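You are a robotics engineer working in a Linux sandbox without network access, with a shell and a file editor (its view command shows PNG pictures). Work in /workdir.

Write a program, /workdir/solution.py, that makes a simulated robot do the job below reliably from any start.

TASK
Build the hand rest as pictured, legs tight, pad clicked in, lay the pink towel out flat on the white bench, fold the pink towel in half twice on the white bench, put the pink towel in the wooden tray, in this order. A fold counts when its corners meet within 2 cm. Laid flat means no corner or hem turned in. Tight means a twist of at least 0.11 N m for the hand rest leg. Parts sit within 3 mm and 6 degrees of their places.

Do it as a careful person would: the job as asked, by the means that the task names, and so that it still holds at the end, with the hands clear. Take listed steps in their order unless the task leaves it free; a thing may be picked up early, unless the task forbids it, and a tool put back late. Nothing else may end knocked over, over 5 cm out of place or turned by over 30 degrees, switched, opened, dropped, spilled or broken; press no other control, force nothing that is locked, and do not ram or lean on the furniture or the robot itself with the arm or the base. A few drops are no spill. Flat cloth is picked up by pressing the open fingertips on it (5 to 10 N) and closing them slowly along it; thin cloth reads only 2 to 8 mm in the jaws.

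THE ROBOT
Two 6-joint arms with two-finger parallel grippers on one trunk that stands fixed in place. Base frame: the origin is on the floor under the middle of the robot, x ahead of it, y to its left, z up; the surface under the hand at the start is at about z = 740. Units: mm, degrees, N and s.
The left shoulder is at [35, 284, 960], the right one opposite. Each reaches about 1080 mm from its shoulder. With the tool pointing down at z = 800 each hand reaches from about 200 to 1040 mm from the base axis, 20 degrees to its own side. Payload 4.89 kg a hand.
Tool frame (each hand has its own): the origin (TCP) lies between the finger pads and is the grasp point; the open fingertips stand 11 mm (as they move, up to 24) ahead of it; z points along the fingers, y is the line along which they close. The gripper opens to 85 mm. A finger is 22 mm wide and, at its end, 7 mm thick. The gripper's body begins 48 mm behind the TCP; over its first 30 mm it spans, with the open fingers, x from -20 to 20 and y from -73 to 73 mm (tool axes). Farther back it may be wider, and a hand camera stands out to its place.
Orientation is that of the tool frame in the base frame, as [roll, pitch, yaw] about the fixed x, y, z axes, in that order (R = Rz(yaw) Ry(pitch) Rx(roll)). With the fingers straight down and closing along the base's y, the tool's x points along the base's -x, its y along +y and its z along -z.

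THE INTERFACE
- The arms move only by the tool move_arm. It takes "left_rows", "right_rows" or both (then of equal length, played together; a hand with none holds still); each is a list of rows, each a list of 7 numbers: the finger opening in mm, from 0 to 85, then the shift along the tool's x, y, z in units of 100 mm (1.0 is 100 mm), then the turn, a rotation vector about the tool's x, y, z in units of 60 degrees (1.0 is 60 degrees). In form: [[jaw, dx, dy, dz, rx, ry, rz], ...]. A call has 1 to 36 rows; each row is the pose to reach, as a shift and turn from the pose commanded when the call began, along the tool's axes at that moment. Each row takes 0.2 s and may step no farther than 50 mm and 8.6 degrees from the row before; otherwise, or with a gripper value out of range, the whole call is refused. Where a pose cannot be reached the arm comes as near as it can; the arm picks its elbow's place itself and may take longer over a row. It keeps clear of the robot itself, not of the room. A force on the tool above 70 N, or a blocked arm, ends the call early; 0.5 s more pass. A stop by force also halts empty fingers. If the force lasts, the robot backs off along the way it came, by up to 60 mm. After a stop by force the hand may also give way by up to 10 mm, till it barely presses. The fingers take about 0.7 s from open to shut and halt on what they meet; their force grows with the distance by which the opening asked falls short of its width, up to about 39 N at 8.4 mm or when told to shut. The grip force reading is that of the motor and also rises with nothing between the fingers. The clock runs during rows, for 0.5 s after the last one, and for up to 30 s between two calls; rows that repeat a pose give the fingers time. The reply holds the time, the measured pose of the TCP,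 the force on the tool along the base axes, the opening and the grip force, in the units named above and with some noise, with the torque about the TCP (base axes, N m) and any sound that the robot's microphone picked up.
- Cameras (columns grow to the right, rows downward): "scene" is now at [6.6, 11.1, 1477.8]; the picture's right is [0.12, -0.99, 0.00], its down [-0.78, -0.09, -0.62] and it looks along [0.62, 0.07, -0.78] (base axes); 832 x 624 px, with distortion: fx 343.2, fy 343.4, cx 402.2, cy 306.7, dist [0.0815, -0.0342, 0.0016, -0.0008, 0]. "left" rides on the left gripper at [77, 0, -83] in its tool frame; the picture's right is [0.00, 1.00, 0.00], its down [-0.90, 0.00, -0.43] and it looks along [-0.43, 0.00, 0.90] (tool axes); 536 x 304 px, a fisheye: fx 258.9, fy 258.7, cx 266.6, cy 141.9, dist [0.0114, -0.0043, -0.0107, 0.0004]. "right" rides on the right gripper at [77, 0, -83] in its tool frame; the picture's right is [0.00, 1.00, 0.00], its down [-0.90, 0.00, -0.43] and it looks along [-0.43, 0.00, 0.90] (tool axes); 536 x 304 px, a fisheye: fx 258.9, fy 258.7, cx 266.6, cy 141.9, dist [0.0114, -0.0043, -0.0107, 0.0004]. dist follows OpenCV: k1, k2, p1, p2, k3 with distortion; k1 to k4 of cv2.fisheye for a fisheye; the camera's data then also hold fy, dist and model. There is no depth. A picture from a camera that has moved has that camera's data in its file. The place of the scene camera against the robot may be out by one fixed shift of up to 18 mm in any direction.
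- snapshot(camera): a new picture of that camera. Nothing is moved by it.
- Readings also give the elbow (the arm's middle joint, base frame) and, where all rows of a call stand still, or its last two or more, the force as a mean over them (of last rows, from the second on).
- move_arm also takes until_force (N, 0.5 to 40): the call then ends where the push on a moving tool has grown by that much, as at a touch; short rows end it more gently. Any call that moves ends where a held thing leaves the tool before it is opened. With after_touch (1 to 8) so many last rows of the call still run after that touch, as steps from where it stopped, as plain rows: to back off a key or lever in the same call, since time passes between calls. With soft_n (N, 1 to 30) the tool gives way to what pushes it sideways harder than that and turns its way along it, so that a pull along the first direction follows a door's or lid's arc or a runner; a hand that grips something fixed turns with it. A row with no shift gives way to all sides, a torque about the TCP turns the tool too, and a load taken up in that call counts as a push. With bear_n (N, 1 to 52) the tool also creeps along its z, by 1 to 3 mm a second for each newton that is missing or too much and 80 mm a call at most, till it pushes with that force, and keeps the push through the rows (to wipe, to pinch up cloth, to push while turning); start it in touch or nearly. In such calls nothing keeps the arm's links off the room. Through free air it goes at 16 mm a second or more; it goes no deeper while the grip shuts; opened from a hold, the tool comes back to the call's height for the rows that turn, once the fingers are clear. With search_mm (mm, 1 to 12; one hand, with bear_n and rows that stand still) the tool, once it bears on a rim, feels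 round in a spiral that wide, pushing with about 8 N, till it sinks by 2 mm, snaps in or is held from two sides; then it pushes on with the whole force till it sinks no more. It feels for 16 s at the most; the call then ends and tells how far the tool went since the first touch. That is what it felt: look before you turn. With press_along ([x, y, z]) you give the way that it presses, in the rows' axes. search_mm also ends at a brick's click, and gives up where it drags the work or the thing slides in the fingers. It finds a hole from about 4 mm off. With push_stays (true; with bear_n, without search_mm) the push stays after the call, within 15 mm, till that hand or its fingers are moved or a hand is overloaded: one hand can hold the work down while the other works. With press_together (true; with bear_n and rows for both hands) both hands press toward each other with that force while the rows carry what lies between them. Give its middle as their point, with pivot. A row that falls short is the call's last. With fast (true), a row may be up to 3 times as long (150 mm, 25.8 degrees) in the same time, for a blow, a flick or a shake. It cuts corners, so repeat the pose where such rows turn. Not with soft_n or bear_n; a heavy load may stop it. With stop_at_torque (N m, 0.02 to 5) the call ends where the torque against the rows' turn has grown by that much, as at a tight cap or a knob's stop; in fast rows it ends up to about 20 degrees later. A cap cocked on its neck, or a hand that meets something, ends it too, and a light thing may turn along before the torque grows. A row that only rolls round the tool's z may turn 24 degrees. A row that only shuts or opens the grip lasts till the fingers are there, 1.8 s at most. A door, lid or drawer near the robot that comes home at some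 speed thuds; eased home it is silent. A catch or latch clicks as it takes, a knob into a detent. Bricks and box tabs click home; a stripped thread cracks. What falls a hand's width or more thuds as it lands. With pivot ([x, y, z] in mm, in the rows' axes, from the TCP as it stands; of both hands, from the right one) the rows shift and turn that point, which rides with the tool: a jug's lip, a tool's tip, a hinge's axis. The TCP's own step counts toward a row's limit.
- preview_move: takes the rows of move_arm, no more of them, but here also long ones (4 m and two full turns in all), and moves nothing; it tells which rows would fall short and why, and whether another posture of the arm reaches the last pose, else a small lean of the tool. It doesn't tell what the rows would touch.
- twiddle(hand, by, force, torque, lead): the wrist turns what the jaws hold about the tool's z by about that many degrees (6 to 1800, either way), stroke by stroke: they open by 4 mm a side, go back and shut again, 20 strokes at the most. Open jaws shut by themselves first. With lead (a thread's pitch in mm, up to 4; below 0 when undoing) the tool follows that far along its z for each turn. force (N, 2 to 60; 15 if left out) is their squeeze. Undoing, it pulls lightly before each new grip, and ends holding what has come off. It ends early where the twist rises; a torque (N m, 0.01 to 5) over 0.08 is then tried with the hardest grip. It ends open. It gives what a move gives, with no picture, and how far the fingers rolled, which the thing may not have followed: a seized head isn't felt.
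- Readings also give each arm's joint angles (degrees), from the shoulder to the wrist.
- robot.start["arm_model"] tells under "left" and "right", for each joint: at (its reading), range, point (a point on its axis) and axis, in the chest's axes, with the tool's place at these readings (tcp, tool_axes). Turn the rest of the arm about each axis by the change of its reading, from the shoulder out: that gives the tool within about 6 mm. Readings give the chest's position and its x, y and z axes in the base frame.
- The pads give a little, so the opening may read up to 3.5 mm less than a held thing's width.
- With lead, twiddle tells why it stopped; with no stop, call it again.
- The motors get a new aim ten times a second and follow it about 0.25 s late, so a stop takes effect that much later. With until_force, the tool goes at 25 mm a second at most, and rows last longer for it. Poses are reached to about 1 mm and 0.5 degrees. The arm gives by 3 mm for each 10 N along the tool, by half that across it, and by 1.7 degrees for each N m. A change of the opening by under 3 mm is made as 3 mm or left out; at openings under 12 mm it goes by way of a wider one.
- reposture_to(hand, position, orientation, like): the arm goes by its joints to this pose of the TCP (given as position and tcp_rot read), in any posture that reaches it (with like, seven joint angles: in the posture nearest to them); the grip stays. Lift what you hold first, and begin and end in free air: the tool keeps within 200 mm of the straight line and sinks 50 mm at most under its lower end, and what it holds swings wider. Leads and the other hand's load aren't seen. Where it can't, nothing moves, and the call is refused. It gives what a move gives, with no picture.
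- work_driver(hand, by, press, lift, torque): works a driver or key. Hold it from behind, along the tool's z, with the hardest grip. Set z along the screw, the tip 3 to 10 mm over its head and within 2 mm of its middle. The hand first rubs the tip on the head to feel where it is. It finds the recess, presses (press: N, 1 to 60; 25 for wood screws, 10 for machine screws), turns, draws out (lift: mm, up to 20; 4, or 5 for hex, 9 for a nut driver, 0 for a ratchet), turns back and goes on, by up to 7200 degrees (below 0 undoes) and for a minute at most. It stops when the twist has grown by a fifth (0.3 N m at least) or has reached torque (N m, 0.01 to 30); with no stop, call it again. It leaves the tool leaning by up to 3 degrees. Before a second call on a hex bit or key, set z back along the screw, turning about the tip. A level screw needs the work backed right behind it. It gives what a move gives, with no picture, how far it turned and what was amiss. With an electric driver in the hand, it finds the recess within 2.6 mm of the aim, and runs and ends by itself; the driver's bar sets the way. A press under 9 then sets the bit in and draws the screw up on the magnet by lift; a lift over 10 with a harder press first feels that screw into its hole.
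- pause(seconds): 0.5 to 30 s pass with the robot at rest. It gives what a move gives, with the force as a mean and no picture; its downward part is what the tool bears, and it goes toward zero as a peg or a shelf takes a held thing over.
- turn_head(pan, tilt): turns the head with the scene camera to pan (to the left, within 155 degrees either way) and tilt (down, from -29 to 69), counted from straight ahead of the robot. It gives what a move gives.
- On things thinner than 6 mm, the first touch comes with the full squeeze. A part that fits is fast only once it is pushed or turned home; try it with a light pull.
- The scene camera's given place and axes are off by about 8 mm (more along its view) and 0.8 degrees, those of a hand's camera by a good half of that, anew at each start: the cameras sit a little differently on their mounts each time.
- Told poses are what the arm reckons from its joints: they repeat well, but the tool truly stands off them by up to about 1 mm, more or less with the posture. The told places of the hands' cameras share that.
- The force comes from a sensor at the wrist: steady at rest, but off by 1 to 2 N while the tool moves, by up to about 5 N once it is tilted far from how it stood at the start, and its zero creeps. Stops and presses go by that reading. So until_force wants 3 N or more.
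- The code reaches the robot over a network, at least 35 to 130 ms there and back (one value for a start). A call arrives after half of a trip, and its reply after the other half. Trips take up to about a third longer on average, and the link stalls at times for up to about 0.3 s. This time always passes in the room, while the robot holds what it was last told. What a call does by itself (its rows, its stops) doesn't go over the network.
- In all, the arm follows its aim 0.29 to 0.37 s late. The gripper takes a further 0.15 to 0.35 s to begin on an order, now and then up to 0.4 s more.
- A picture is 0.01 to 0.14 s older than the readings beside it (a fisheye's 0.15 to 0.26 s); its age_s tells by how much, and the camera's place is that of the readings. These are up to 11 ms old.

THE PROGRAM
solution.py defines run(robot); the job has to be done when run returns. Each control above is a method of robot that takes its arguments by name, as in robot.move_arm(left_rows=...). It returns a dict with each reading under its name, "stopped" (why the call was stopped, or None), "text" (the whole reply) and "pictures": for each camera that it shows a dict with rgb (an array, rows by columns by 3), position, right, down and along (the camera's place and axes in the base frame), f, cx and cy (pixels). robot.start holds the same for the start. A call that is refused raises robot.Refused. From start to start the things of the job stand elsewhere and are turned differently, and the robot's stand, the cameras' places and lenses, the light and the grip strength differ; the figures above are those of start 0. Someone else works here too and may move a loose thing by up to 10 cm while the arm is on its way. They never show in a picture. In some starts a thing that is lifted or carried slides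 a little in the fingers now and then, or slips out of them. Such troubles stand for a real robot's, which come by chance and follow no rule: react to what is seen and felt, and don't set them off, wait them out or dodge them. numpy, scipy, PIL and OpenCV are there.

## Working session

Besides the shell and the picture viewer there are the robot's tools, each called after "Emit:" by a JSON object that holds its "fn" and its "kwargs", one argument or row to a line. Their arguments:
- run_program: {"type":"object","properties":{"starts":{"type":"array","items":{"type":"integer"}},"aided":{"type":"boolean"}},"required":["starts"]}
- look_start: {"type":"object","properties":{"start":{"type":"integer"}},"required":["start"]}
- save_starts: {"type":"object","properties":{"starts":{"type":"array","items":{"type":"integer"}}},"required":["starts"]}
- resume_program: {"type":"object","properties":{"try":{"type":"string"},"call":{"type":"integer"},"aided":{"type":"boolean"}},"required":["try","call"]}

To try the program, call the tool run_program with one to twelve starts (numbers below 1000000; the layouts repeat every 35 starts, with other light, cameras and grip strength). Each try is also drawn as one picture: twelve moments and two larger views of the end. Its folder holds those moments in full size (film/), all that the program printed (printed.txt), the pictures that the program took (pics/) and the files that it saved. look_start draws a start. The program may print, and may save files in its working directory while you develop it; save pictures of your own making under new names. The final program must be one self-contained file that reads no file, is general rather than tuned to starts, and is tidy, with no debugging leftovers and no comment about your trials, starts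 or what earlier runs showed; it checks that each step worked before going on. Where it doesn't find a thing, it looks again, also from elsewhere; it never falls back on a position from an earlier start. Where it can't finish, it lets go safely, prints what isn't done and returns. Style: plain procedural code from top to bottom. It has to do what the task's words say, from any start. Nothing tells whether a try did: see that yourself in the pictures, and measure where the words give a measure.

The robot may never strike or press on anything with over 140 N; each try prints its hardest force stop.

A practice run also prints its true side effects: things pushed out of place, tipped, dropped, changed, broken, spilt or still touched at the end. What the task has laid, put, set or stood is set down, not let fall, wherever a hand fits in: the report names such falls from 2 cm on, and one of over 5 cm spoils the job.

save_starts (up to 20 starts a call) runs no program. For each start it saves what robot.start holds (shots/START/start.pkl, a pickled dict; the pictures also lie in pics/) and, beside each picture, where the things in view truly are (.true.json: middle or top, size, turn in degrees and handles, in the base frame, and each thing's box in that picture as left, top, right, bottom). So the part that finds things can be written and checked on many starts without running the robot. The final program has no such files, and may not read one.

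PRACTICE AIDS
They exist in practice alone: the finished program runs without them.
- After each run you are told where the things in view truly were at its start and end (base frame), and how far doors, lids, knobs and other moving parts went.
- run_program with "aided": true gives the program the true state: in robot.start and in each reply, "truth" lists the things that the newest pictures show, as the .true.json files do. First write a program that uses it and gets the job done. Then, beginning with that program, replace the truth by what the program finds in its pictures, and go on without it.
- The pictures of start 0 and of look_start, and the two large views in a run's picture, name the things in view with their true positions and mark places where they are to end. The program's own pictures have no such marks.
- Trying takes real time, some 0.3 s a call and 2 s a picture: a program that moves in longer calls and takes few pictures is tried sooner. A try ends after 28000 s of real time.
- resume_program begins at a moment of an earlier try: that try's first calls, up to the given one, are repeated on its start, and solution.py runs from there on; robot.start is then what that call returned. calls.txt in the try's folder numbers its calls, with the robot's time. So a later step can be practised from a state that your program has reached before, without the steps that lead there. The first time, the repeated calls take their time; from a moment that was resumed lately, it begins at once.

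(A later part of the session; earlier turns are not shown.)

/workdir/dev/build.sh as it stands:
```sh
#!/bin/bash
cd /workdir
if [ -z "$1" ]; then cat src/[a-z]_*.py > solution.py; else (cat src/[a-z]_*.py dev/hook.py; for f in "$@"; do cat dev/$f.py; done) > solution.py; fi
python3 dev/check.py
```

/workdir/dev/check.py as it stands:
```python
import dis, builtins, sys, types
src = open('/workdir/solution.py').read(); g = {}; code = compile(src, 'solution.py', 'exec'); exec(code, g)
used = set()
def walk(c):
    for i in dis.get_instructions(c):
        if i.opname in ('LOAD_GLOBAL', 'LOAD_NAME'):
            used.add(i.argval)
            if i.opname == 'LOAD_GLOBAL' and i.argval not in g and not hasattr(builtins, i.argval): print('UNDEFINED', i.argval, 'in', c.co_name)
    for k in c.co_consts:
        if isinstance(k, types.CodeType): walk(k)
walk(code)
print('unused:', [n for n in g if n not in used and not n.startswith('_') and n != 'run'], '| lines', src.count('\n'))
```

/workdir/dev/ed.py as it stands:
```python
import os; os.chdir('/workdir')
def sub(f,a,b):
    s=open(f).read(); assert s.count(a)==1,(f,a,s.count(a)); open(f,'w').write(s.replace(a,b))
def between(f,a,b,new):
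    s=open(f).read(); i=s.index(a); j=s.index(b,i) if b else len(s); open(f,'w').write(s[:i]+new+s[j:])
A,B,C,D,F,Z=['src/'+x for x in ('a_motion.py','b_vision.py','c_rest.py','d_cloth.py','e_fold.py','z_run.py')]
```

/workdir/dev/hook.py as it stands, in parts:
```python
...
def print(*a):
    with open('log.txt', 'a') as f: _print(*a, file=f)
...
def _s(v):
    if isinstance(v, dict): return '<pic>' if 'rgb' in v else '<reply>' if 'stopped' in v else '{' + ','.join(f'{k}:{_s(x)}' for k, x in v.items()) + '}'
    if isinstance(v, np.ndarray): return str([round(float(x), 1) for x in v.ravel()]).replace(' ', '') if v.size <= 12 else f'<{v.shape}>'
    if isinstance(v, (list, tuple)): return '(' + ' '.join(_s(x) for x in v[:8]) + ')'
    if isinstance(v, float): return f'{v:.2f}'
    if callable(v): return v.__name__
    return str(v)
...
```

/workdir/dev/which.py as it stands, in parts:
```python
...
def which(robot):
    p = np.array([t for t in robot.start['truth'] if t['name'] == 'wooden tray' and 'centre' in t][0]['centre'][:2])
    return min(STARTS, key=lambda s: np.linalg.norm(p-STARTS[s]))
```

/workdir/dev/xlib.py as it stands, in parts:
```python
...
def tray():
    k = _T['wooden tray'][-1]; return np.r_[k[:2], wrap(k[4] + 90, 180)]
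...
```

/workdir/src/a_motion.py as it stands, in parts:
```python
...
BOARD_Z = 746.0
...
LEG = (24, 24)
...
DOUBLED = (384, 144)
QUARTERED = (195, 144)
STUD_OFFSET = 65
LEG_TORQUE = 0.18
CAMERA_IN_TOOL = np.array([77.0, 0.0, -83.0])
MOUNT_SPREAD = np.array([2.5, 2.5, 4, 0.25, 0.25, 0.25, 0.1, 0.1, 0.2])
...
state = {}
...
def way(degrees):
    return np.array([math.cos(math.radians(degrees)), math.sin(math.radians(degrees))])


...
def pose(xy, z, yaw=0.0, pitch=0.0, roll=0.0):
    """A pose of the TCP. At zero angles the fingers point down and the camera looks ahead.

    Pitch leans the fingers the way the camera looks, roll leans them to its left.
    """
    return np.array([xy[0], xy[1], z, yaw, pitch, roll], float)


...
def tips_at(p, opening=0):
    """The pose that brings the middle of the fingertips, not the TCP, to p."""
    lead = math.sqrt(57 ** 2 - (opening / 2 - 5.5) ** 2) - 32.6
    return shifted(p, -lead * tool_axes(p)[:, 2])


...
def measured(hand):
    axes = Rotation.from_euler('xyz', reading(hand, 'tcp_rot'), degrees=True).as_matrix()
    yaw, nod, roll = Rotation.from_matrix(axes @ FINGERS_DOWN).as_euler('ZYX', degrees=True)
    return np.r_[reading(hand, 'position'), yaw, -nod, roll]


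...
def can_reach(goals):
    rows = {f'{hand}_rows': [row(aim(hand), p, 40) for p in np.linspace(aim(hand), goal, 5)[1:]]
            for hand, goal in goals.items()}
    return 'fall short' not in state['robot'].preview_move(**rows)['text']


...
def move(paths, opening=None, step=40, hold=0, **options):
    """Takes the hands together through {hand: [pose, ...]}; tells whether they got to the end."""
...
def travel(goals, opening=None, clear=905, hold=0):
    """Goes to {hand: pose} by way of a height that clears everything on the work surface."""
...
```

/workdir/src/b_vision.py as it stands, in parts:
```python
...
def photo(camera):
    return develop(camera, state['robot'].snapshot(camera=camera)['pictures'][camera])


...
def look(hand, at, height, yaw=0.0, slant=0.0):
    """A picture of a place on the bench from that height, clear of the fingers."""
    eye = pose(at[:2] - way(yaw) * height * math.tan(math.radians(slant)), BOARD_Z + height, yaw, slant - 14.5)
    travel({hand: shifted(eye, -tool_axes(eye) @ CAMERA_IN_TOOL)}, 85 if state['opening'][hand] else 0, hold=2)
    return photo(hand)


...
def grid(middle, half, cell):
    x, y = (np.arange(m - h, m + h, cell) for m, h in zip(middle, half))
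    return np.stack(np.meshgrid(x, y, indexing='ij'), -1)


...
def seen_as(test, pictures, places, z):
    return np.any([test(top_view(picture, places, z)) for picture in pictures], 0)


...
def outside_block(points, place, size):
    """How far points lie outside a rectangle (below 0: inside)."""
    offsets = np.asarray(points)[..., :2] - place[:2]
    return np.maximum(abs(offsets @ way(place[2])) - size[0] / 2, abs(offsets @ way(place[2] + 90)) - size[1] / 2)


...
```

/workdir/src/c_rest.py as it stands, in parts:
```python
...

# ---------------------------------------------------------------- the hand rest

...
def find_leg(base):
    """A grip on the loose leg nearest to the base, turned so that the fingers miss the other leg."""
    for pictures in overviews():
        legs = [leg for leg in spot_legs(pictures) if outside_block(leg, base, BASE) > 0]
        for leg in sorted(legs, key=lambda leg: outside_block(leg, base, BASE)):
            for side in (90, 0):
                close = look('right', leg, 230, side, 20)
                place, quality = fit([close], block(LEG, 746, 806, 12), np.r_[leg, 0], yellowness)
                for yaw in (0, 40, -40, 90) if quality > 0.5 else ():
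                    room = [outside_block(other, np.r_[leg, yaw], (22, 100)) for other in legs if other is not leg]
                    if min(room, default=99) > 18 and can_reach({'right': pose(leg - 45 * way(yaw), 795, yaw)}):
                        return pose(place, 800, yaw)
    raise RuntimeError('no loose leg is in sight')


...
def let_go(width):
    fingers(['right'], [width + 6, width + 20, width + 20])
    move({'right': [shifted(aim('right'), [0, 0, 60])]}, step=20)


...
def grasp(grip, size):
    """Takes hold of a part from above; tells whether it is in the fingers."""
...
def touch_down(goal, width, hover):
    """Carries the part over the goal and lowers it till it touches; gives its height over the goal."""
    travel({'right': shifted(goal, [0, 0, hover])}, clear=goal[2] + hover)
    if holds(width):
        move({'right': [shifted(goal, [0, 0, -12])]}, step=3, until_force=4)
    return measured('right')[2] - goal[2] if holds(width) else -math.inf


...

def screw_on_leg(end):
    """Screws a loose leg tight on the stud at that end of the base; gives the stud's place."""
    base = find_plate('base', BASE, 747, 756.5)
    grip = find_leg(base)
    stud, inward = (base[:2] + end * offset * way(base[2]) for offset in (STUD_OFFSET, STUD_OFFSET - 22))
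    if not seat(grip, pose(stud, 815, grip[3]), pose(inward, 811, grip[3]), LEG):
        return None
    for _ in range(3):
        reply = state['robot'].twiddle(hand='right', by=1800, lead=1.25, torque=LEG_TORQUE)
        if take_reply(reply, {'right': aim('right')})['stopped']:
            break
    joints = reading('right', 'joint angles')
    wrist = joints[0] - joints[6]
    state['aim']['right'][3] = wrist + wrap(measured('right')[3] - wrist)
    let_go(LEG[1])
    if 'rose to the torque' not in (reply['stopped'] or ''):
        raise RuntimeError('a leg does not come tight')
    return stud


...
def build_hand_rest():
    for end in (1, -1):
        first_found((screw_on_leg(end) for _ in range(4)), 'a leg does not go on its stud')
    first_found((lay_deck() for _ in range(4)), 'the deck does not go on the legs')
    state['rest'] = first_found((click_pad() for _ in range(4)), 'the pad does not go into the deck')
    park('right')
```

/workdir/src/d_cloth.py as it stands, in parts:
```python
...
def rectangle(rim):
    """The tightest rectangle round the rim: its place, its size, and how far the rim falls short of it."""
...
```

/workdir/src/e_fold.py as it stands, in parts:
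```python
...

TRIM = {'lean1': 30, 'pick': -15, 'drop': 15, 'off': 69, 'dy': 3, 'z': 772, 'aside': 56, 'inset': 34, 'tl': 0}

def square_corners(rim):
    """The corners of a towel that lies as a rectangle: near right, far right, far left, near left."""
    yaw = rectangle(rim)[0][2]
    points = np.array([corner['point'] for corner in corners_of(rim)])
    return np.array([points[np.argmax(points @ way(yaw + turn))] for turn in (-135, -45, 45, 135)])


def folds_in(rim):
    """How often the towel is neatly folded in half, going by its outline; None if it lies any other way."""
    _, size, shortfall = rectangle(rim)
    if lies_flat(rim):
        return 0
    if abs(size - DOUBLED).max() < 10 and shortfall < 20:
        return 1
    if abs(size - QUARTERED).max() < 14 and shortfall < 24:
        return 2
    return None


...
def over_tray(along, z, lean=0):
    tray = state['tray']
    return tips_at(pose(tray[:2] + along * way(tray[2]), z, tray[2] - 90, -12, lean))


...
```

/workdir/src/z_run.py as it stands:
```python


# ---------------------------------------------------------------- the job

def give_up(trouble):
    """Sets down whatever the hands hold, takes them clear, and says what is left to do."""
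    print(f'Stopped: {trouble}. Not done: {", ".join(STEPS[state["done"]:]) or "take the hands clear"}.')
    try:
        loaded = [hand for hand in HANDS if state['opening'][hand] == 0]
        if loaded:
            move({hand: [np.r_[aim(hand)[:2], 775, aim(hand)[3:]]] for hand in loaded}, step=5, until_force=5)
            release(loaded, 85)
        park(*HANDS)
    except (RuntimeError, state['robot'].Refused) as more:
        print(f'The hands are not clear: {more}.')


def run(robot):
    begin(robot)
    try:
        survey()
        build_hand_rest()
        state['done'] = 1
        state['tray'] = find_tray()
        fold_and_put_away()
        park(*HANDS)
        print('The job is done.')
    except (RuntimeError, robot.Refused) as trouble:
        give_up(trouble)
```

```bash
cd /workdir && bash dev/R 026 | grep "##\|variant\|FOLD1\|ROSS\|TRAY" | cut -c1-150; nproc
```

```text
## 144 spans: 
variant {pick: -15, tl: 0, lean1: 30}
## 146 spans: 
variant {pick: -15, tl: 15, lean1: 42}
## 147 spans: 310 223 344 219 378 215 185 243 
variant {pick: -15, tl: 15, lean1: 42}
f=1 383x145 s9 open0.52 top763 FOLD1 [1,9,5] [-1,4,6] vis [0,6,6,4]
f=2 194x144 s8 open0.26 top772 ROSS spread 16 [[2,8,4],[3,1,21],[15,4,24]] slid [8,-10]
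f=2 187x131 s13 open0.26 top782 TRAY spread 17 [[-4,4,5],[-2,5,14],[13,8,21]] off [6,-4] 8
## 150 spans: 451 228 
variant {pick: -15, tl: 15, lean1: 30}
f=1 383x143 s12 open0.51 top768 FOLD1 [-1,10,3] [-4,6,4] vis [-2,7,2,4]
f=2 193x145 s9 open0.27 top772 ROSS spread 15 [[0,10,4],[-6,11,17],[8,6,22]] slid [1,-12]
f=2 182x138 s11 open0.26 top788 TRAY spread 22 [[-4,12,0],[-4,22,14],[7,20,26]] off [3,-13] 3
## 151 spans: 
variant {pick: -15, tl: 0, lean1: 30}
## 157 spans: 433 233 220 247 
variant {pick: -15, tl: 0, lean1: 42}
f=1 383x141 s13 open0.51 top767 FOLD1 [3,5,8] [2,0,12] vis [-2,3,5,-1]
f=2 198x145 s16 open0.27 top779 ROSS spread 18 [[4,6,7],[-8,7,12],[10,9,25]] slid [-2,-11]
f=2 193x135 s14 open0.26 top781 TRAY spread 16 [[-2,5,6],[-14,6,9],[2,9,23]] off [-2,-12] 7
## 159 spans: 409 226 
variant {pick: 0, tl: 0, lean1: 42}
f=1 384x142 s9 open0.52 top769 FOLD1 [-1,7,5] [-2,6,9] vis [-2,2,4,3]
f=2 192x143 s12 open0.26 top771 ROSS spread 15 [[-1,7,6],[-9,-1,19],[4,-7,25]] slid [-2,-13]
f=2 195x134 s14 open0.27 top777 TRAY spread 18 [[-12,5,2],[-7,10,14],[6,9,19]] off [-0,-3] 3
## 163 spans: 451 223 
variant {pick: 0, tl: 15, lean1: 42}
f=1 382x144 s13 open0.52 top772 FOLD1 [-1,7,5] [-2,4,5] vis [-1,3,4,3]
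f=2 199x143 s12 open0.26 top770 ROSS spread 16 [[-1,7,5],[-13,-4,20],[3,-6,22]] slid [-1,-13]
f=2 192x134 s14 open0.26 top781 TRAY spread 15 [[3,10,4],[-8,4,13],[7,4,19]] off [8,-10] 2
## 165 spans: 0 228 402 221 
variant {pick: 0, tl: 0, lean1: 30}
f=1 384x142 s11 open0.51 top766 FOLD1 [3,9,5] [0,9,11] vis [-0,5,6,7]
f=2 202x142 s15 open0.27 top773 ROSS spread 22 [[3,9,5],[-18,3,4],[-2,-3,24]] slid [5,-10]
f=2 190x137 s13 open0.26 top781 TRAY spread 16 [[-2,7,4],[-10,9,9],[5,4,23]] off [-3,-16] 3
## 166 spans: 
variant {pick: 0, tl: 15, lean1: 30}
## 173 spans: 269 219 220 191 241 
variant {pick: -15, tl: 0, lean1: 42}
f=1 386x145 s11 open0.52 top763 FOLD1 [3,5,5] [3,-3,6] vis [-2,3,8,1]
f=1 386x144 s11 open0.51 top763 ROSS spread 379 [[3,5,5],[379,2,7],[378,0,1]] slid [12,-8]
f=2 200x145 s19 open0.27 top774 ROSS spread 22 [[4,5,5],[-18,7,6],[-4,2,23]] slid [15,-18]
f=2 187x138 s13 open0.26 top786 TRAY spread 26 [[-9,9,14],[-21,16,16],[-5,13,36]] off [-3,-17] 7
## 174 spans: 
variant {pick: -15, tl: 15, lean1: 30}
2
```

```bash
cd /workdir && python3 - <<'E'
exec(open('dev/ed.py').read())
sub(C,'''    """A grip on the loose leg nearest to the base, turned so that the fingers miss the other leg."""
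    for pictures''','''    """A grip on the loose leg nearest to the base: upright if it can be, with the fingers clear of the other leg."""
    angles = [(yaw, pitch) for pitch in (0, -20, -35) for yaw in (0, 40, -40, 90)]
    for pictures''')
sub(C,'''                for yaw in (0, 40, -40, 90) if quality > 0.5 else ():
                    room = [outside_block(other, np.r_[leg, yaw], (22, 100)) for other in legs if other is not leg]
                    if min(room, default=99) > 18 and can_reach({'right': pose(leg - 45 * way(yaw), 795, yaw)}):
                        return pose(place, 800, yaw)
    raise RuntimeError('no loose leg is in sight')''','''                for yaw, pitch in angles if quality > 0.5 else ():
                    room = [outside_block(other, np.r_[leg, yaw], (22, 100)) for other in legs if other is not leg]
                    stages = (pose(leg - 45 * way(yaw), 845, yaw, pitch), pose(leg, 790, yaw, pitch))
                    if min(room, default=99) > 18 and all(can_reach({'right': stage}) for stage in stages):
                        return pose(place, 800, yaw, pitch)
    raise RuntimeError('no loose leg is in sight and in reach')''')
sub(C,'''def screw_on_leg(end):''','''def move_leg_out(grip):
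    """Sets a leg that only a leaning hand can reach on a bare spot of the board, farther from the shoulder."""
    places = grid(grip, (110, 110), 4)
    purple = seen_as(is_purple, [look('right', grip, 300, yaw, 15) for yaw in (90, 0)], places, BOARD_Z)
    room = 4 * cv2.distanceTransform(np.pad(cv2.medianBlur(purple.astype(np.uint8), 3), 1), cv2.DIST_L2, 3)[1:-1, 1:-1]
    merit = np.minimum(room, 36) + 0.1 * np.linalg.norm(places - RIGHT_SHOULDER, axis=2)
    if grasp(grip, LEG):
        touch_down(np.r_[places.reshape(-1, 2)[merit.argmax()], grip[2:]], LEG[1], 90)
        let_go(LEG[1])


def screw_on_leg(end):''')
sub(C,'''    grip = find_leg(base)
''','''    grip = find_leg(base)
    if grip[4]:
        move_leg_out(grip)
        return None
''')
sub(C,'''(screw_on_leg(end) for _ in range(4))''','''(screw_on_leg(end) for _ in range(6))''')
sub(A,'''CAMERA_IN_TOOL =''','''RIGHT_SHOULDER = (35, -284)
CAMERA_IN_TOOL =''')
E
```

```text
(no output)
```

```bash
cd /workdir && for s in 159 163 165; do grep -n "snap\|RESULT" runs/026_start$s/log.txt | grep -A1 "ROSS\|TRAY" | grep snap; done; ls runs/026_start163/pics/*left.png | tail -14; cat dev/mont.py
```

```text
301:      #262 snap left
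334:      #286 snap left
273:      #240 snap left
307:      #264 snap left
353:      #311 snap left
387:      #335 snap left
runs/026_start163/pics/246_left.png
runs/026_start163/pics/248_left.png
runs/026_start163/pics/250_left.png
runs/026_start163/pics/252_left.png
runs/026_start163/pics/267_left.png
runs/026_start163/pics/269_left.png
runs/026_start163/pics/271_left.png
runs/026_start163/pics/273_left.png
runs/026_start163/pics/275_left.png
runs/026_start163/pics/283_left.png
runs/026_start163/pics/292_left.png
runs/026_start163/pics/294_left.png
runs/026_start163/pics/296_left.png
runs/026_start163/pics/298_left.png
#!/usr/bin/env python3
# mont.py out cols scale [-r] files...
import sys, cv2, numpy as np, os
out, cols, sc = sys.argv[1], int(sys.argv[2]), float(sys.argv[3])
fs = sys.argv[4:]
rot = False
if fs[0] == '-r': rot = True; fs = fs[1:]
ims = []
for f in fs:
    im = cv2.imread(f)
    if rot: im = cv2.rotate(im, cv2.ROTATE_180)
    im = cv2.resize(im, None, fx=sc, fy=sc, interpolation=cv2.INTER_CUBIC if sc > 1 else cv2.INTER_AREA)
    parts = f.split('/')
    lab = (parts[1][:3] + ' ' if parts[0] == 'runs' else '') + os.path.basename(f)[:-4]
    cv2.putText(im, lab, (4, 14), 0, 0.5, (0, 0, 0), 3); cv2.putText(im, lab, (4, 14), 0, 0.5, (0, 255, 255), 1)
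    ims.append(im)
H = max(i.shape[0] for i in ims); W = max(i.shape[1] for i in ims)
rows = (len(ims) + cols - 1)//cols
M = np.zeros((rows*H, cols*W, 3), np.uint8)
for k, i in enumerate(ims):
    M[k//cols*H:k//cols*H+i.shape[0], k % cols*W:k % cols*W+i.shape[1]] = i
cv2.imwrite(out, M)
```

```bash
cd /workdir && python3 - <<'E'
import glob,cv2,numpy as np
rows=[]
for s in (159,163,165):
    fs=sorted(glob.glob(f'runs/026_start{s}/pics/*left.png'))
    rows.append(np.hstack([cv2.resize(cv2.rotate(cv2.imread(f),cv2.ROTATE_180)[20:290,100:440],None,fx=1.4,fy=1.4,interpolation=cv2.INTER_CUBIC) for f in (fs[-7],fs[-1])]))
cv2.imwrite('w/m.png',np.vstack(rows))
E
```

```text
(no output)
```

View /workdir/w/m.png

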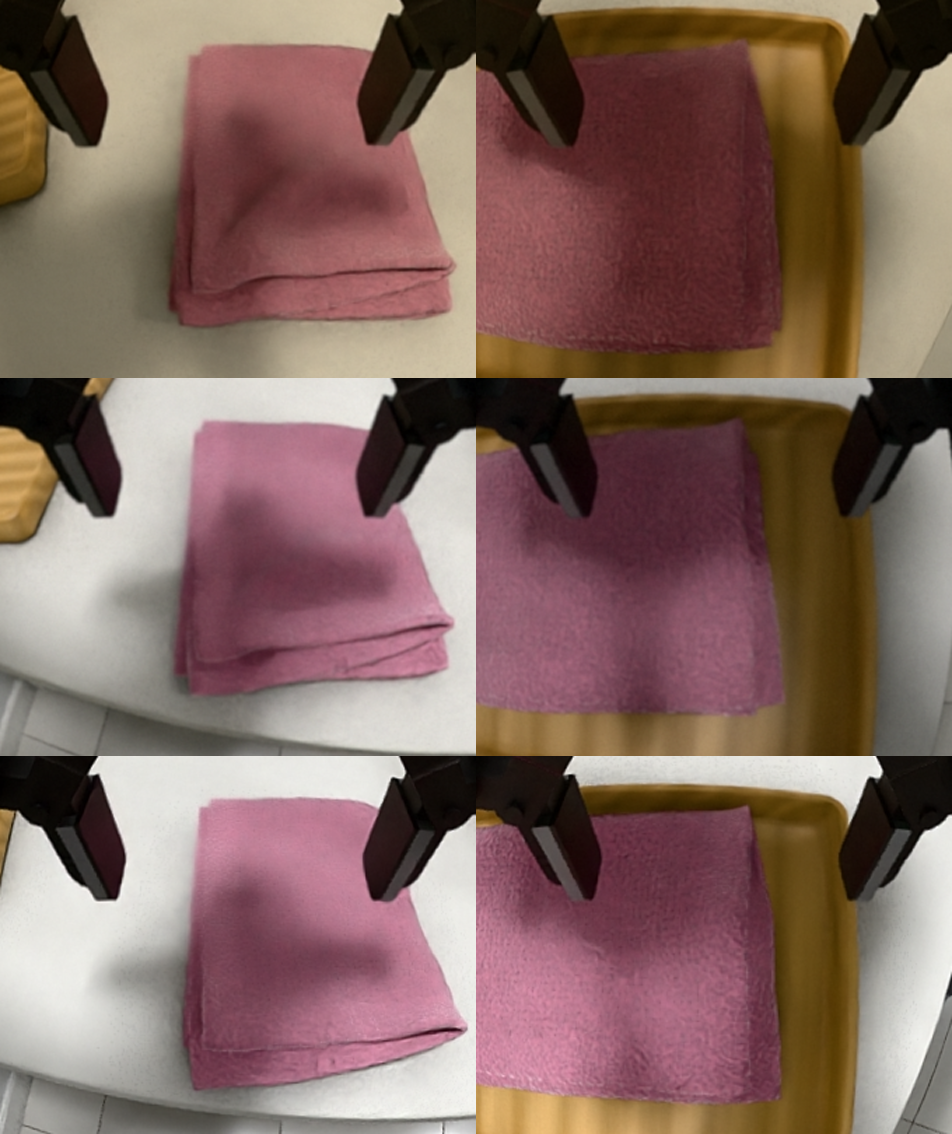

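```bash
cd /workdir && for r in runs/026_start*; do echo "## $r"; grep -h "TRUE wrist pad\|blush\|TRUE hand rest deck\|snap.*heard\|heard.*snap" $r/log.txt | sed 's/.*blush) -> /fit /; s/^ *//; s/TRUE //; s/hand rest //; s/wrist //' | cut -c1-90 | tr '\n' '|'; echo; done | cut -c1-520
```

```text
## runs/026_start144
deck [545.0, -197.0, 754.0] 0.0 0|pad [429.0, -339.0, 761.0] -4.0 10|deck [560.0, -105.0, 875.0] 0.0 0|deck [561.0, -104.0, 834.0] 0.0 0|deck [545.0, -104.0, 839.0] 0.0 0|deck [545.0, -104.0, 825.0] 0.0 0|fit ((<pic> <pic>) <(48, 3)> [429.5,-334.3,-3.0,0.0,0.0,0.0] blush (12 6 4 2.50)) -> ([426|pad [546.0, -105.0, 899.0] 12.0 10|pad [547.0, -105.0, 852.0] 12.0 10|pad [546.0, -106.0, 862.0] 0.0 10|deck [545.0, -104.0, 826.0] 0.0 6|pad [547.0, -106.0, 849.0] 0.0 9|pad [547.0, -105.0, 847.0] 1.0 2|pad [545.0, -104.0, 
## runs/026_start146
deck [445.0, -297.0, 754.0] 0.0 0|pad [445.0, -385.0, 762.0] 0.0 0|
## runs/026_start147
deck [645.0, -297.0, 754.0] 0.0 0|pad [645.0, -385.0, 762.0] 0.0 0|deck [660.0, -201.0, 875.0] -1.0 0|deck [661.0, -201.0, 834.0] -1.0 0|deck [645.0, -202.0, 839.0] 0.0 0|deck [645.0, -202.0, 825.0] 0.0 0|fit ((<pic> <pic>) <(48, 3)> [643.8,-383.2,-3.0,0.0,0.0,0.0] blush (12 6 4 2.50)) -> ([642|pad [648.0, -200.0, 893.0] 11.0 0|pad [648.0, -201.0, 849.0] 11.0 0|pad [647.0, -201.0, 859.0] 0.0 0|pad [646.0, -202.0, 845.0] 0.0 0|pad [646.0, -202.0, 843.0] 0.0 0|#140 t460 {'bear_n': 28} r [643.7,-201.7,857.4] F[-9.8,-3
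## runs/026_start150
deck [601.0, -295.0, 754.0] 178.0 0|pad [554.0, -391.0, 761.0] -168.0 7|deck [609.0, -152.0, 876.0] -180.0 0|deck [609.0, -152.0, 834.0] -180.0 0|deck [593.0, -153.0, 839.0] -180.0 0|deck [594.0, -153.0, 825.0] -180.0 0|fit ((<pic> <pic>) <(48, 3)> [555.4,-394.1,12.0,0.0,0.0,0.0] blush (12 6 4 2.50)) -> ([556|pad [590.0, -154.0, 892.0] -168.0 7|deck [594.0, -153.0, 826.0] -180.0 6|pad [591.0, -154.0, 851.0] -168.0 7|pad [591.0, -152.0, 860.0] -180.0 7|pad [591.0, -153.0, 849.0] -180.0 6|deck [595.0, -153.0, 826.0] 
## runs/026_start151
deck [645.0, -197.0, 754.0] 0.0 0|pad [675.0, -333.0, 762.0] -45.0 4|deck [660.0, -104.0, 870.0] 0.0 0|deck [660.0, -103.0, 834.0] 0.0 0|deck [645.0, -104.0, 839.0] 0.0 0|deck [646.0, -103.0, 825.0] 0.0 0|fit ((<pic> <pic>) <(48, 3)> [672.9,-333.2,-45.0,0.0,0.0,0.0] blush (12 6 4 2.50)) -> ([67|pad [647.0, -104.0, 895.0] 12.0 3|deck [645.0, -104.0, 826.0] 0.0 2|pad [647.0, -104.0, 850.0] 12.0 3|pad [647.0, -105.0, 860.0] 0.0 3|pad [648.0, -105.0, 846.0] 0.0 3|pad [648.0, -104.0, 845.0] 0.0 1|pad [645.0, -103.0, 844
## runs/026_start157
deck [495.0, -147.0, 754.0] 0.0 0|pad [472.0, -241.0, 762.0] 177.0 0|deck [508.0, -53.0, 875.0] 0.0 0|deck [508.0, -53.0, 834.0] 0.0 0|deck [493.0, -54.0, 839.0] 0.0 0|deck [493.0, -53.0, 825.0] 0.0 0|fit ((<pic> <pic>) <(48, 3)> [474.0,-240.8,-3.0,0.0,0.0,0.0] blush (12 6 4 2.50)) -> ([474|pad [490.0, -54.0, 897.0] -168.0 0|pad [490.0, -55.0, 849.0] -168.0 0|pad [489.0, -54.0, 859.0] -180.0 0|pad [489.0, -54.0, 846.0] 180.0 1|pad [492.0, -53.0, 843.0] -180.0 0|#144 t486 {'bear_n': 28} r [495.3,-53.0,853.9] F[4.6,-
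## runs/026_start159
deck [364.0, -250.0, 754.0] -2.0 0|pad [445.0, -335.0, 762.0] 0.0 0|deck [459.0, -153.0, 875.0] -1.0 0|deck [459.0, -153.0, 834.0] -1.0 0|deck [444.0, -152.0, 839.0] -1.0 0|deck [444.0, -153.0, 832.0] 0.0 0|deck [445.0, -157.0, 826.0] -1.0 1|deck [443.0, -157.0, 826.0] 0.0 0|fit ((<pic> <pic>) <(48, 3)> [445.8,-335.4,0.0,0.0,0.0,0.0] blush (12 6 4 2.50)) -> ([447.|pad [469.0, -280.0, 762.0] -2.0 0|fit ((<pic> <pic>) <(48, 3)> [469.8,-281.4,-3.0,0.0,0.0,0.0] blush (12 6 4 2.50)) -> ([467|pad [446.0, -156.0, 894.0] 1
## runs/026_start163
deck [545.0, -147.0, 754.0] 0.0 0|pad [545.0, -235.0, 762.0] 0.0 0|deck [560.0, -53.0, 875.0] 1.0 0|deck [560.0, -53.0, 834.0] 1.0 0|deck [545.0, -53.0, 839.0] 1.0 0|deck [545.0, -53.0, 825.0] 1.0 0|fit ((<pic> <pic>) <(48, 3)> [544.8,-235.2,-3.0,0.0,0.0,0.0] blush (12 6 4 2.50)) -> ([546|pad [543.0, -54.0, 892.0] 12.0 0|pad [543.0, -54.0, 849.0] 12.0 0|pad [543.0, -54.0, 859.0] 0.0 0|pad [544.0, -54.0, 845.0] 0.0 0|pad [544.0, -53.0, 843.0] 0.0 0|#134 t464 {'bear_n': 28} r [545.5,-53.5,858.9] F[-0.7,-2.0,27.2] w50
## runs/026_start165
deck [595.0, -147.0, 754.0] 0.0 0|pad [597.0, -289.0, 761.0] 6.0 9|deck [609.0, -51.0, 875.0] 0.0 0|deck [609.0, -51.0, 834.0] 0.0 0|deck [594.0, -52.0, 839.0] 0.0 0|deck [594.0, -52.0, 825.0] 0.0 0|fit ((<pic> <pic>) <(48, 3)> [596.4,-287.5,3.0,0.0,0.0,0.0] blush (12 6 4 2.50)) -> ([599.|pad [547.0, -363.0, 756.0] 13.0 0|fit ((<pic> <pic>) <(48, 3)> [548.4,-359.5,12.0,0.0,0.0,0.0] blush (12 6 4 2.50)) -> ([544|pad [596.0, -52.0, 890.0] 12.0 1|pad [597.0, -51.0, 850.0] 12.0 0|pad [596.0, -52.0, 860.0] 0.0 1|pad [59
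## runs/026_start166
deck [495.0, -247.0, 754.0] 0.0 0|pad [387.0, -383.0, 762.0] -144.0 5|deck [510.0, -151.0, 875.0] 0.0 0|deck [510.0, -151.0, 834.0] 0.0 0|deck [494.0, -152.0, 839.0] 1.0 0|deck [494.0, -152.0, 825.0] 1.0 0|fit ((<pic> <pic>) <(48, 3)> [386.8,-378.7,33.0,0.0,0.0,0.0] blush (12 6 4 2.50)) -> ([388|pad [411.0, -409.0, 760.0] -133.0 3|fit ((<pic> <pic>) <(48, 3)> [407.8,-402.7,45.0,0.0,0.0,0.0] blush (12 6 4 2.50)) -> ([412|pad [490.0, -154.0, 898.0] -168.0 2|pad [490.0, -154.0, 849.0] -168.0 2|pad [489.0, -153.0, 859.
## runs/026_start173
deck [595.0, -297.0, 754.0] 0.0 0|pad [579.0, -436.0, 762.0] 39.0 4|deck [609.0, -202.0, 876.0] -1.0 0|deck [609.0, -202.0, 834.0] -1.0 0|deck [594.0, -201.0, 839.0] -1.0 0|deck [594.0, -201.0, 833.0] 0.0 0|deck [594.0, -205.0, 825.0] -2.0 1|fit ((<pic> <pic>) <(48, 3)> [580.2,-438.3,39.0,0.0,0.0,0.0] blush (12 6 4 2.50)) -> ([580|pad [590.0, -204.0, 891.0] 11.0 3|deck [594.0, -205.0, 826.0] -2.0 3|pad [591.0, -205.0, 850.0] 11.0 3|pad [591.0, -204.0, 860.0] -1.0 3|pad [591.0, -204.0, 849.0] -1.0 3|pad [596.0, -206
## runs/026_start174
deck [545.0, -247.0, 754.0] 0.0 0|pad [594.0, -387.0, 761.0] -8.0 9|deck [557.0, -150.0, 876.0] 0.0 0|deck [558.0, -150.0, 834.0] 0.0 0|deck [542.0, -151.0, 840.0] -1.0 0|deck [543.0, -151.0, 832.0] -1.0 0|deck [544.0, -152.0, 825.0] 0.0 0|fit ((<pic> <pic>) <(48, 3)> [590.7,-387.3,-9.0,0.0,0.0,0.0] blush (12 6 4 2.50)) -> ([592|pad [546.0, -151.0, 901.0] 11.0 9|pad [546.0, -151.0, 852.0] 11.0 9|pad [546.0, -152.0, 862.0] 0.0 9|pad [546.0, -152.0, 848.0] 0.0 9|pad [546.0, -151.0, 847.0] 0.0 7|pad [542.0, -152.0, 84
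```

```bash
cd /workdir && for s in 159 173; do grep -h "TRUE hand rest\|TRUE wrist\|search_mm\|bear_n': 28" runs/026_start$s/log.txt | tail -n +7 | sed 's/^ *//' | cut -c1-210; echo; done; grep -h "blush" runs/026_start*/log.txt | sed 's/.*-> //'
```

```text
TRUE hand rest leg [488.0, -153.0, 792.0] -83.0 0
TRUE hand rest leg [510.0, -154.0, 809.0] -82.0 0
TRUE hand rest leg [510.0, -153.0, 795.0] -82.0 0
TRUE hand rest leg [510.0, -153.0, 792.0] -41.0 0
TRUE hand rest leg [402.0, -153.0, 834.0] -169.0 1
TRUE hand rest leg [402.0, -154.0, 792.0] -169.0 1
TRUE hand rest leg [379.0, -153.0, 809.0] -170.0 0
TRUE hand rest leg [380.0, -153.0, 795.0] -170.0 0
TRUE hand rest leg [380.0, -153.0, 792.0] -120.0 0
TRUE hand rest deck [459.0, -153.0, 875.0] -1.0 0
TRUE hand rest deck [459.0, -153.0, 834.0] -1.0 0
TRUE hand rest deck [444.0, -152.0, 839.0] -1.0 0
TRUE hand rest deck [444.0, -153.0, 832.0] 0.0 0
TRUE hand rest deck [445.0, -157.0, 826.0] -1.0 1
TRUE hand rest leg [509.0, -158.0, 792.0] -81.0 1
TRUE hand rest base [444.0, -155.0, 757.0] -2.0 1
#111 t407 {'bear_n': 9, 'search_mm': 5} r [445.4,-156.9,839.4] F[5.2,8.4,6.7] w58.1 
TRUE hand rest deck [443.0, -157.0, 826.0] 0.0 0
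TRUE hand rest leg [379.0, -156.0, 792.0] -167.0 1
TRUE wrist pad [469.0, -280.0, 762.0] -2.0 0
TRUE wrist pad [446.0, -156.0, 894.0] 11.0 0
TRUE wrist pad [446.0, -157.0, 849.0] 11.0 0
TRUE wrist pad [446.0, -157.0, 859.0] -1.0 0
TRUE wrist pad [445.0, -157.0, 845.0] -1.0 0
TRUE wrist pad [445.0, -156.0, 843.0] -1.0 0
#158 t509 {'bear_n': 28} r [443.6,-156.3,857.2] F[-9.1,-1.6,26.1] w50.0  heard: snap

TRUE hand rest leg [638.0, -201.0, 791.0] 174.0 0
TRUE hand rest leg [660.0, -203.0, 810.0] 174.0 0
TRUE hand rest leg [660.0, -203.0, 795.0] 174.0 0
TRUE hand rest leg [660.0, -203.0, 792.0] -148.0 0
TRUE hand rest leg [552.0, -202.0, 833.0] -60.0 0
TRUE hand rest leg [552.0, -202.0, 792.0] -60.0 0
TRUE hand rest leg [530.0, -202.0, 809.0] -60.0 0
TRUE hand rest leg [529.0, -202.0, 795.0] -60.0 0
TRUE hand rest leg [529.0, -202.0, 792.0] -19.0 0
TRUE hand rest deck [609.0, -202.0, 876.0] -1.0 0
TRUE hand rest deck [609.0, -202.0, 834.0] -1.0 0
TRUE hand rest deck [594.0, -201.0, 839.0] -1.0 0
TRUE hand rest deck [594.0, -201.0, 833.0] 0.0 0
TRUE hand rest deck [594.0, -205.0, 825.0] -2.0 1
TRUE hand rest leg [660.0, -207.0, 792.0] 175.0 0
TRUE hand rest base [595.0, -205.0, 756.0] -2.0 0
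#115 t415 {'bear_n': 9, 'search_mm': 5} r [594.3,-205.4,839.5] F[1.6,1.3,-0.4] w58.1 stopped in row 3 (right hand): it sank and bears again, or is held from two sides; the commanded pose is now t
TRUE wrist pad [590.0, -204.0, 891.0] 11.0 3
TRUE hand rest deck [594.0, -205.0, 826.0] -2.0 3
TRUE wrist pad [591.0, -205.0, 850.0] 11.0 3
TRUE wrist pad [591.0, -204.0, 860.0] -1.0 3
TRUE wrist pad [591.0, -204.0, 849.0] -1.0 3
TRUE wrist pad [596.0, -206.0, 845.0] -2.0 2
#144 t485 {'bear_n': 9, 'search_mm': 5} r [599.0,-206.1,861.1] F[-2.3,0.8,0.5] w50.4 stopped in row 3 (right hand): it sank and bears again, or is held from two sides; the commanded pose is now t
TRUE wrist pad [595.0, -205.0, 843.0] -1.0 0
#146 t488 {'bear_n': 28} r [598.8,-205.4,858.6] F[-8.4,2.8,25.9] w49.9  heard: snap

([426.1,-339.9,-3.4,-0.2,3.7,-10.2] 0.84)
([642.7,-384.6,0.1,0.2,0.1,-2.3] 0.89)
([556.3,-390.3,12.4,-0.8,5.3,-2.4] 0.94)
([673.3,-331.9,-44.4,2.8,0.7,-5.0] 0.83)
([474.7,-241.7,-2.9,-0.3,-1.1,-6.4] 0.89)
([447.5,-335.2,0.3,1.1,-0.2,-1.2] 0.89)
([467.6,-280.3,-1.7,0.1,-0.2,-2.9] 0.89)
([546.6,-235.2,0.2,0.5,0.3,-1.5] 0.91)
([599.4,-287.7,5.8,0.4,6.2,-2.5] 0.95)
([544.6,-363.0,12.9,-0.5,-0.2,-10.6] 0.90)
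([388.9,-381.9,36.0,-2.5,-0.5,-8.1] 0.85)
([412.3,-406.8,47.4,-2.4,-0.7,-8.3] 0.88)
([580.8,-433.9,39.0,-1.7,4.3,-1.0] 0.94)
([592.4,-386.3,-8.3,1.5,0.6,-11.2] 0.69)
```

```bash
cd /workdir && python3 - <<'E'
import cv2
a=cv2.imread('start0/pics/000_right.png'); cv2.imwrite('w/m.png',cv2.resize(a,None,fx=1.5,fy=1.5,interpolation=cv2.INTER_CUBIC)); print(a.shape)
E
```

```text
(304, 536, 3)
```

View /workdir/w/m.png

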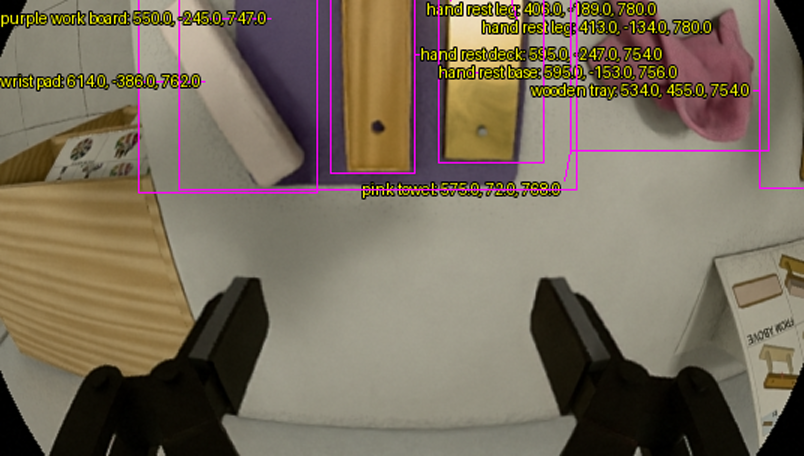

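```bash
cd /workdir && python3 - <<'E'
exec(open('dev/ed.py').read())
sub(F,"{'lean1': 30, 'pick': -15, 'drop': 15, 'off': 69, 'dy': 3, 'z': 772, 'aside': 56, 'inset': 34, 'tl': 0}","{'lean1': 42, 'pick': 0, 'drop': 15, 'off': 80, 'dy': 3, 'z': 772, 'aside': 56, 'inset': 34, 'tl': 15}")
sub(F,"tray[:2] + along * way(tray[2]), z, tray[2] - 90, -12, lean","tray[:2] + along * way(tray[2]) + 12 * way(tray[2] + 90), z, tray[2] - 94, -12, lean")
sub(A,"QUARTERED = (195, 144)","QUARTERED = (193, 140)")
sub(F,"abs(size - QUARTERED).max() < 14","abs(size - QUARTERED).max() < 16")
E
cat > dev/v2.py <<'E'
def variant(robot):
    V = [4, 11, 26, 34, 6, 0, 1, 2, 3, 18, 20, 8, which(robot)].index(which(robot))
    TRIM['aside'] = [56, 42][V % 2]; TRIM['lean1'] = [42, 48][V // 2 % 2]
    print('RESULT variant', {k: TRIM[k] for k in ('aside', 'lean1')})
def _C(): return np.array(_json.loads(open('towel.jsonl').readlines()[-1])[1]['own_corners'])
_carry = carry
def carry(paths, step):
    for n, goals in enumerate(zip(*paths.values())):
        _carry({h: [g] for h, g in zip(paths, goals)}, step)
        if state.get('last') == 'fold_across' and n in (2, 3):
            photo('right'); print('RESULT   stage', n, 'slid', _s(_C()[state['order'][0], :2] - state['near0']))
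def _rep(tag, place):
    look('left', place[:2], 250, place[2] - 90); K = _C()[state['order']]; a = place[2]; R = np.array([[*way(a), 0], [*way(a+90), 0], [0, 0, 1]])
    print('RESULT   ', tag, 'spread %.0f' % np.linalg.norm(K[:, None, :2] - K[:, :2], axis=2).max(), _json.dumps(((K - K[0]) @ R.T)[1:].round().astype(int).tolist()).replace(' ', ''), 'top', _json.loads(open('towel.jsonl').readlines()[-1])[1]['top_z'])
_fp = fold_and_put_away; _ft = find_towel
def find_towel(near):
    state['rim'] = _ft(near); return state['rim']
def fold_and_put_away():
    _fp(); rim = state['rim']; place = rectangle.__wrapped__(rim)[0]; a = place[2]; c = square_corners(rim)[3]
    P = lambda x, y, z: tips_at(pose(c + x * way(a) + y * way(a - 90), z, a - 90), 0)
    travel({'left': P(35, 35, 810)}, 0); move({'left': [P(35, 35, 752)]}, step=5, until_force=6); move({'left': [P(35, 35, 810)]}, step=10); _rep('PAT', place)
    travel({'left': P(110, 35, 810)}, 0); move({'left': [P(110, 35, 752)]}, step=4, until_force=4)
    z = measured('left')[2] - 24; print('RESULT    touch', round(z, 1))
    move({'left': [P(110, 35, z + 4), P(15, 35, z + 4), P(15, 35, 810)]}, step=10); _rep('STROKE', place)
E
bash dev/build.sh which r3 v2
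```

```text
unused: [] | lines 1153
```

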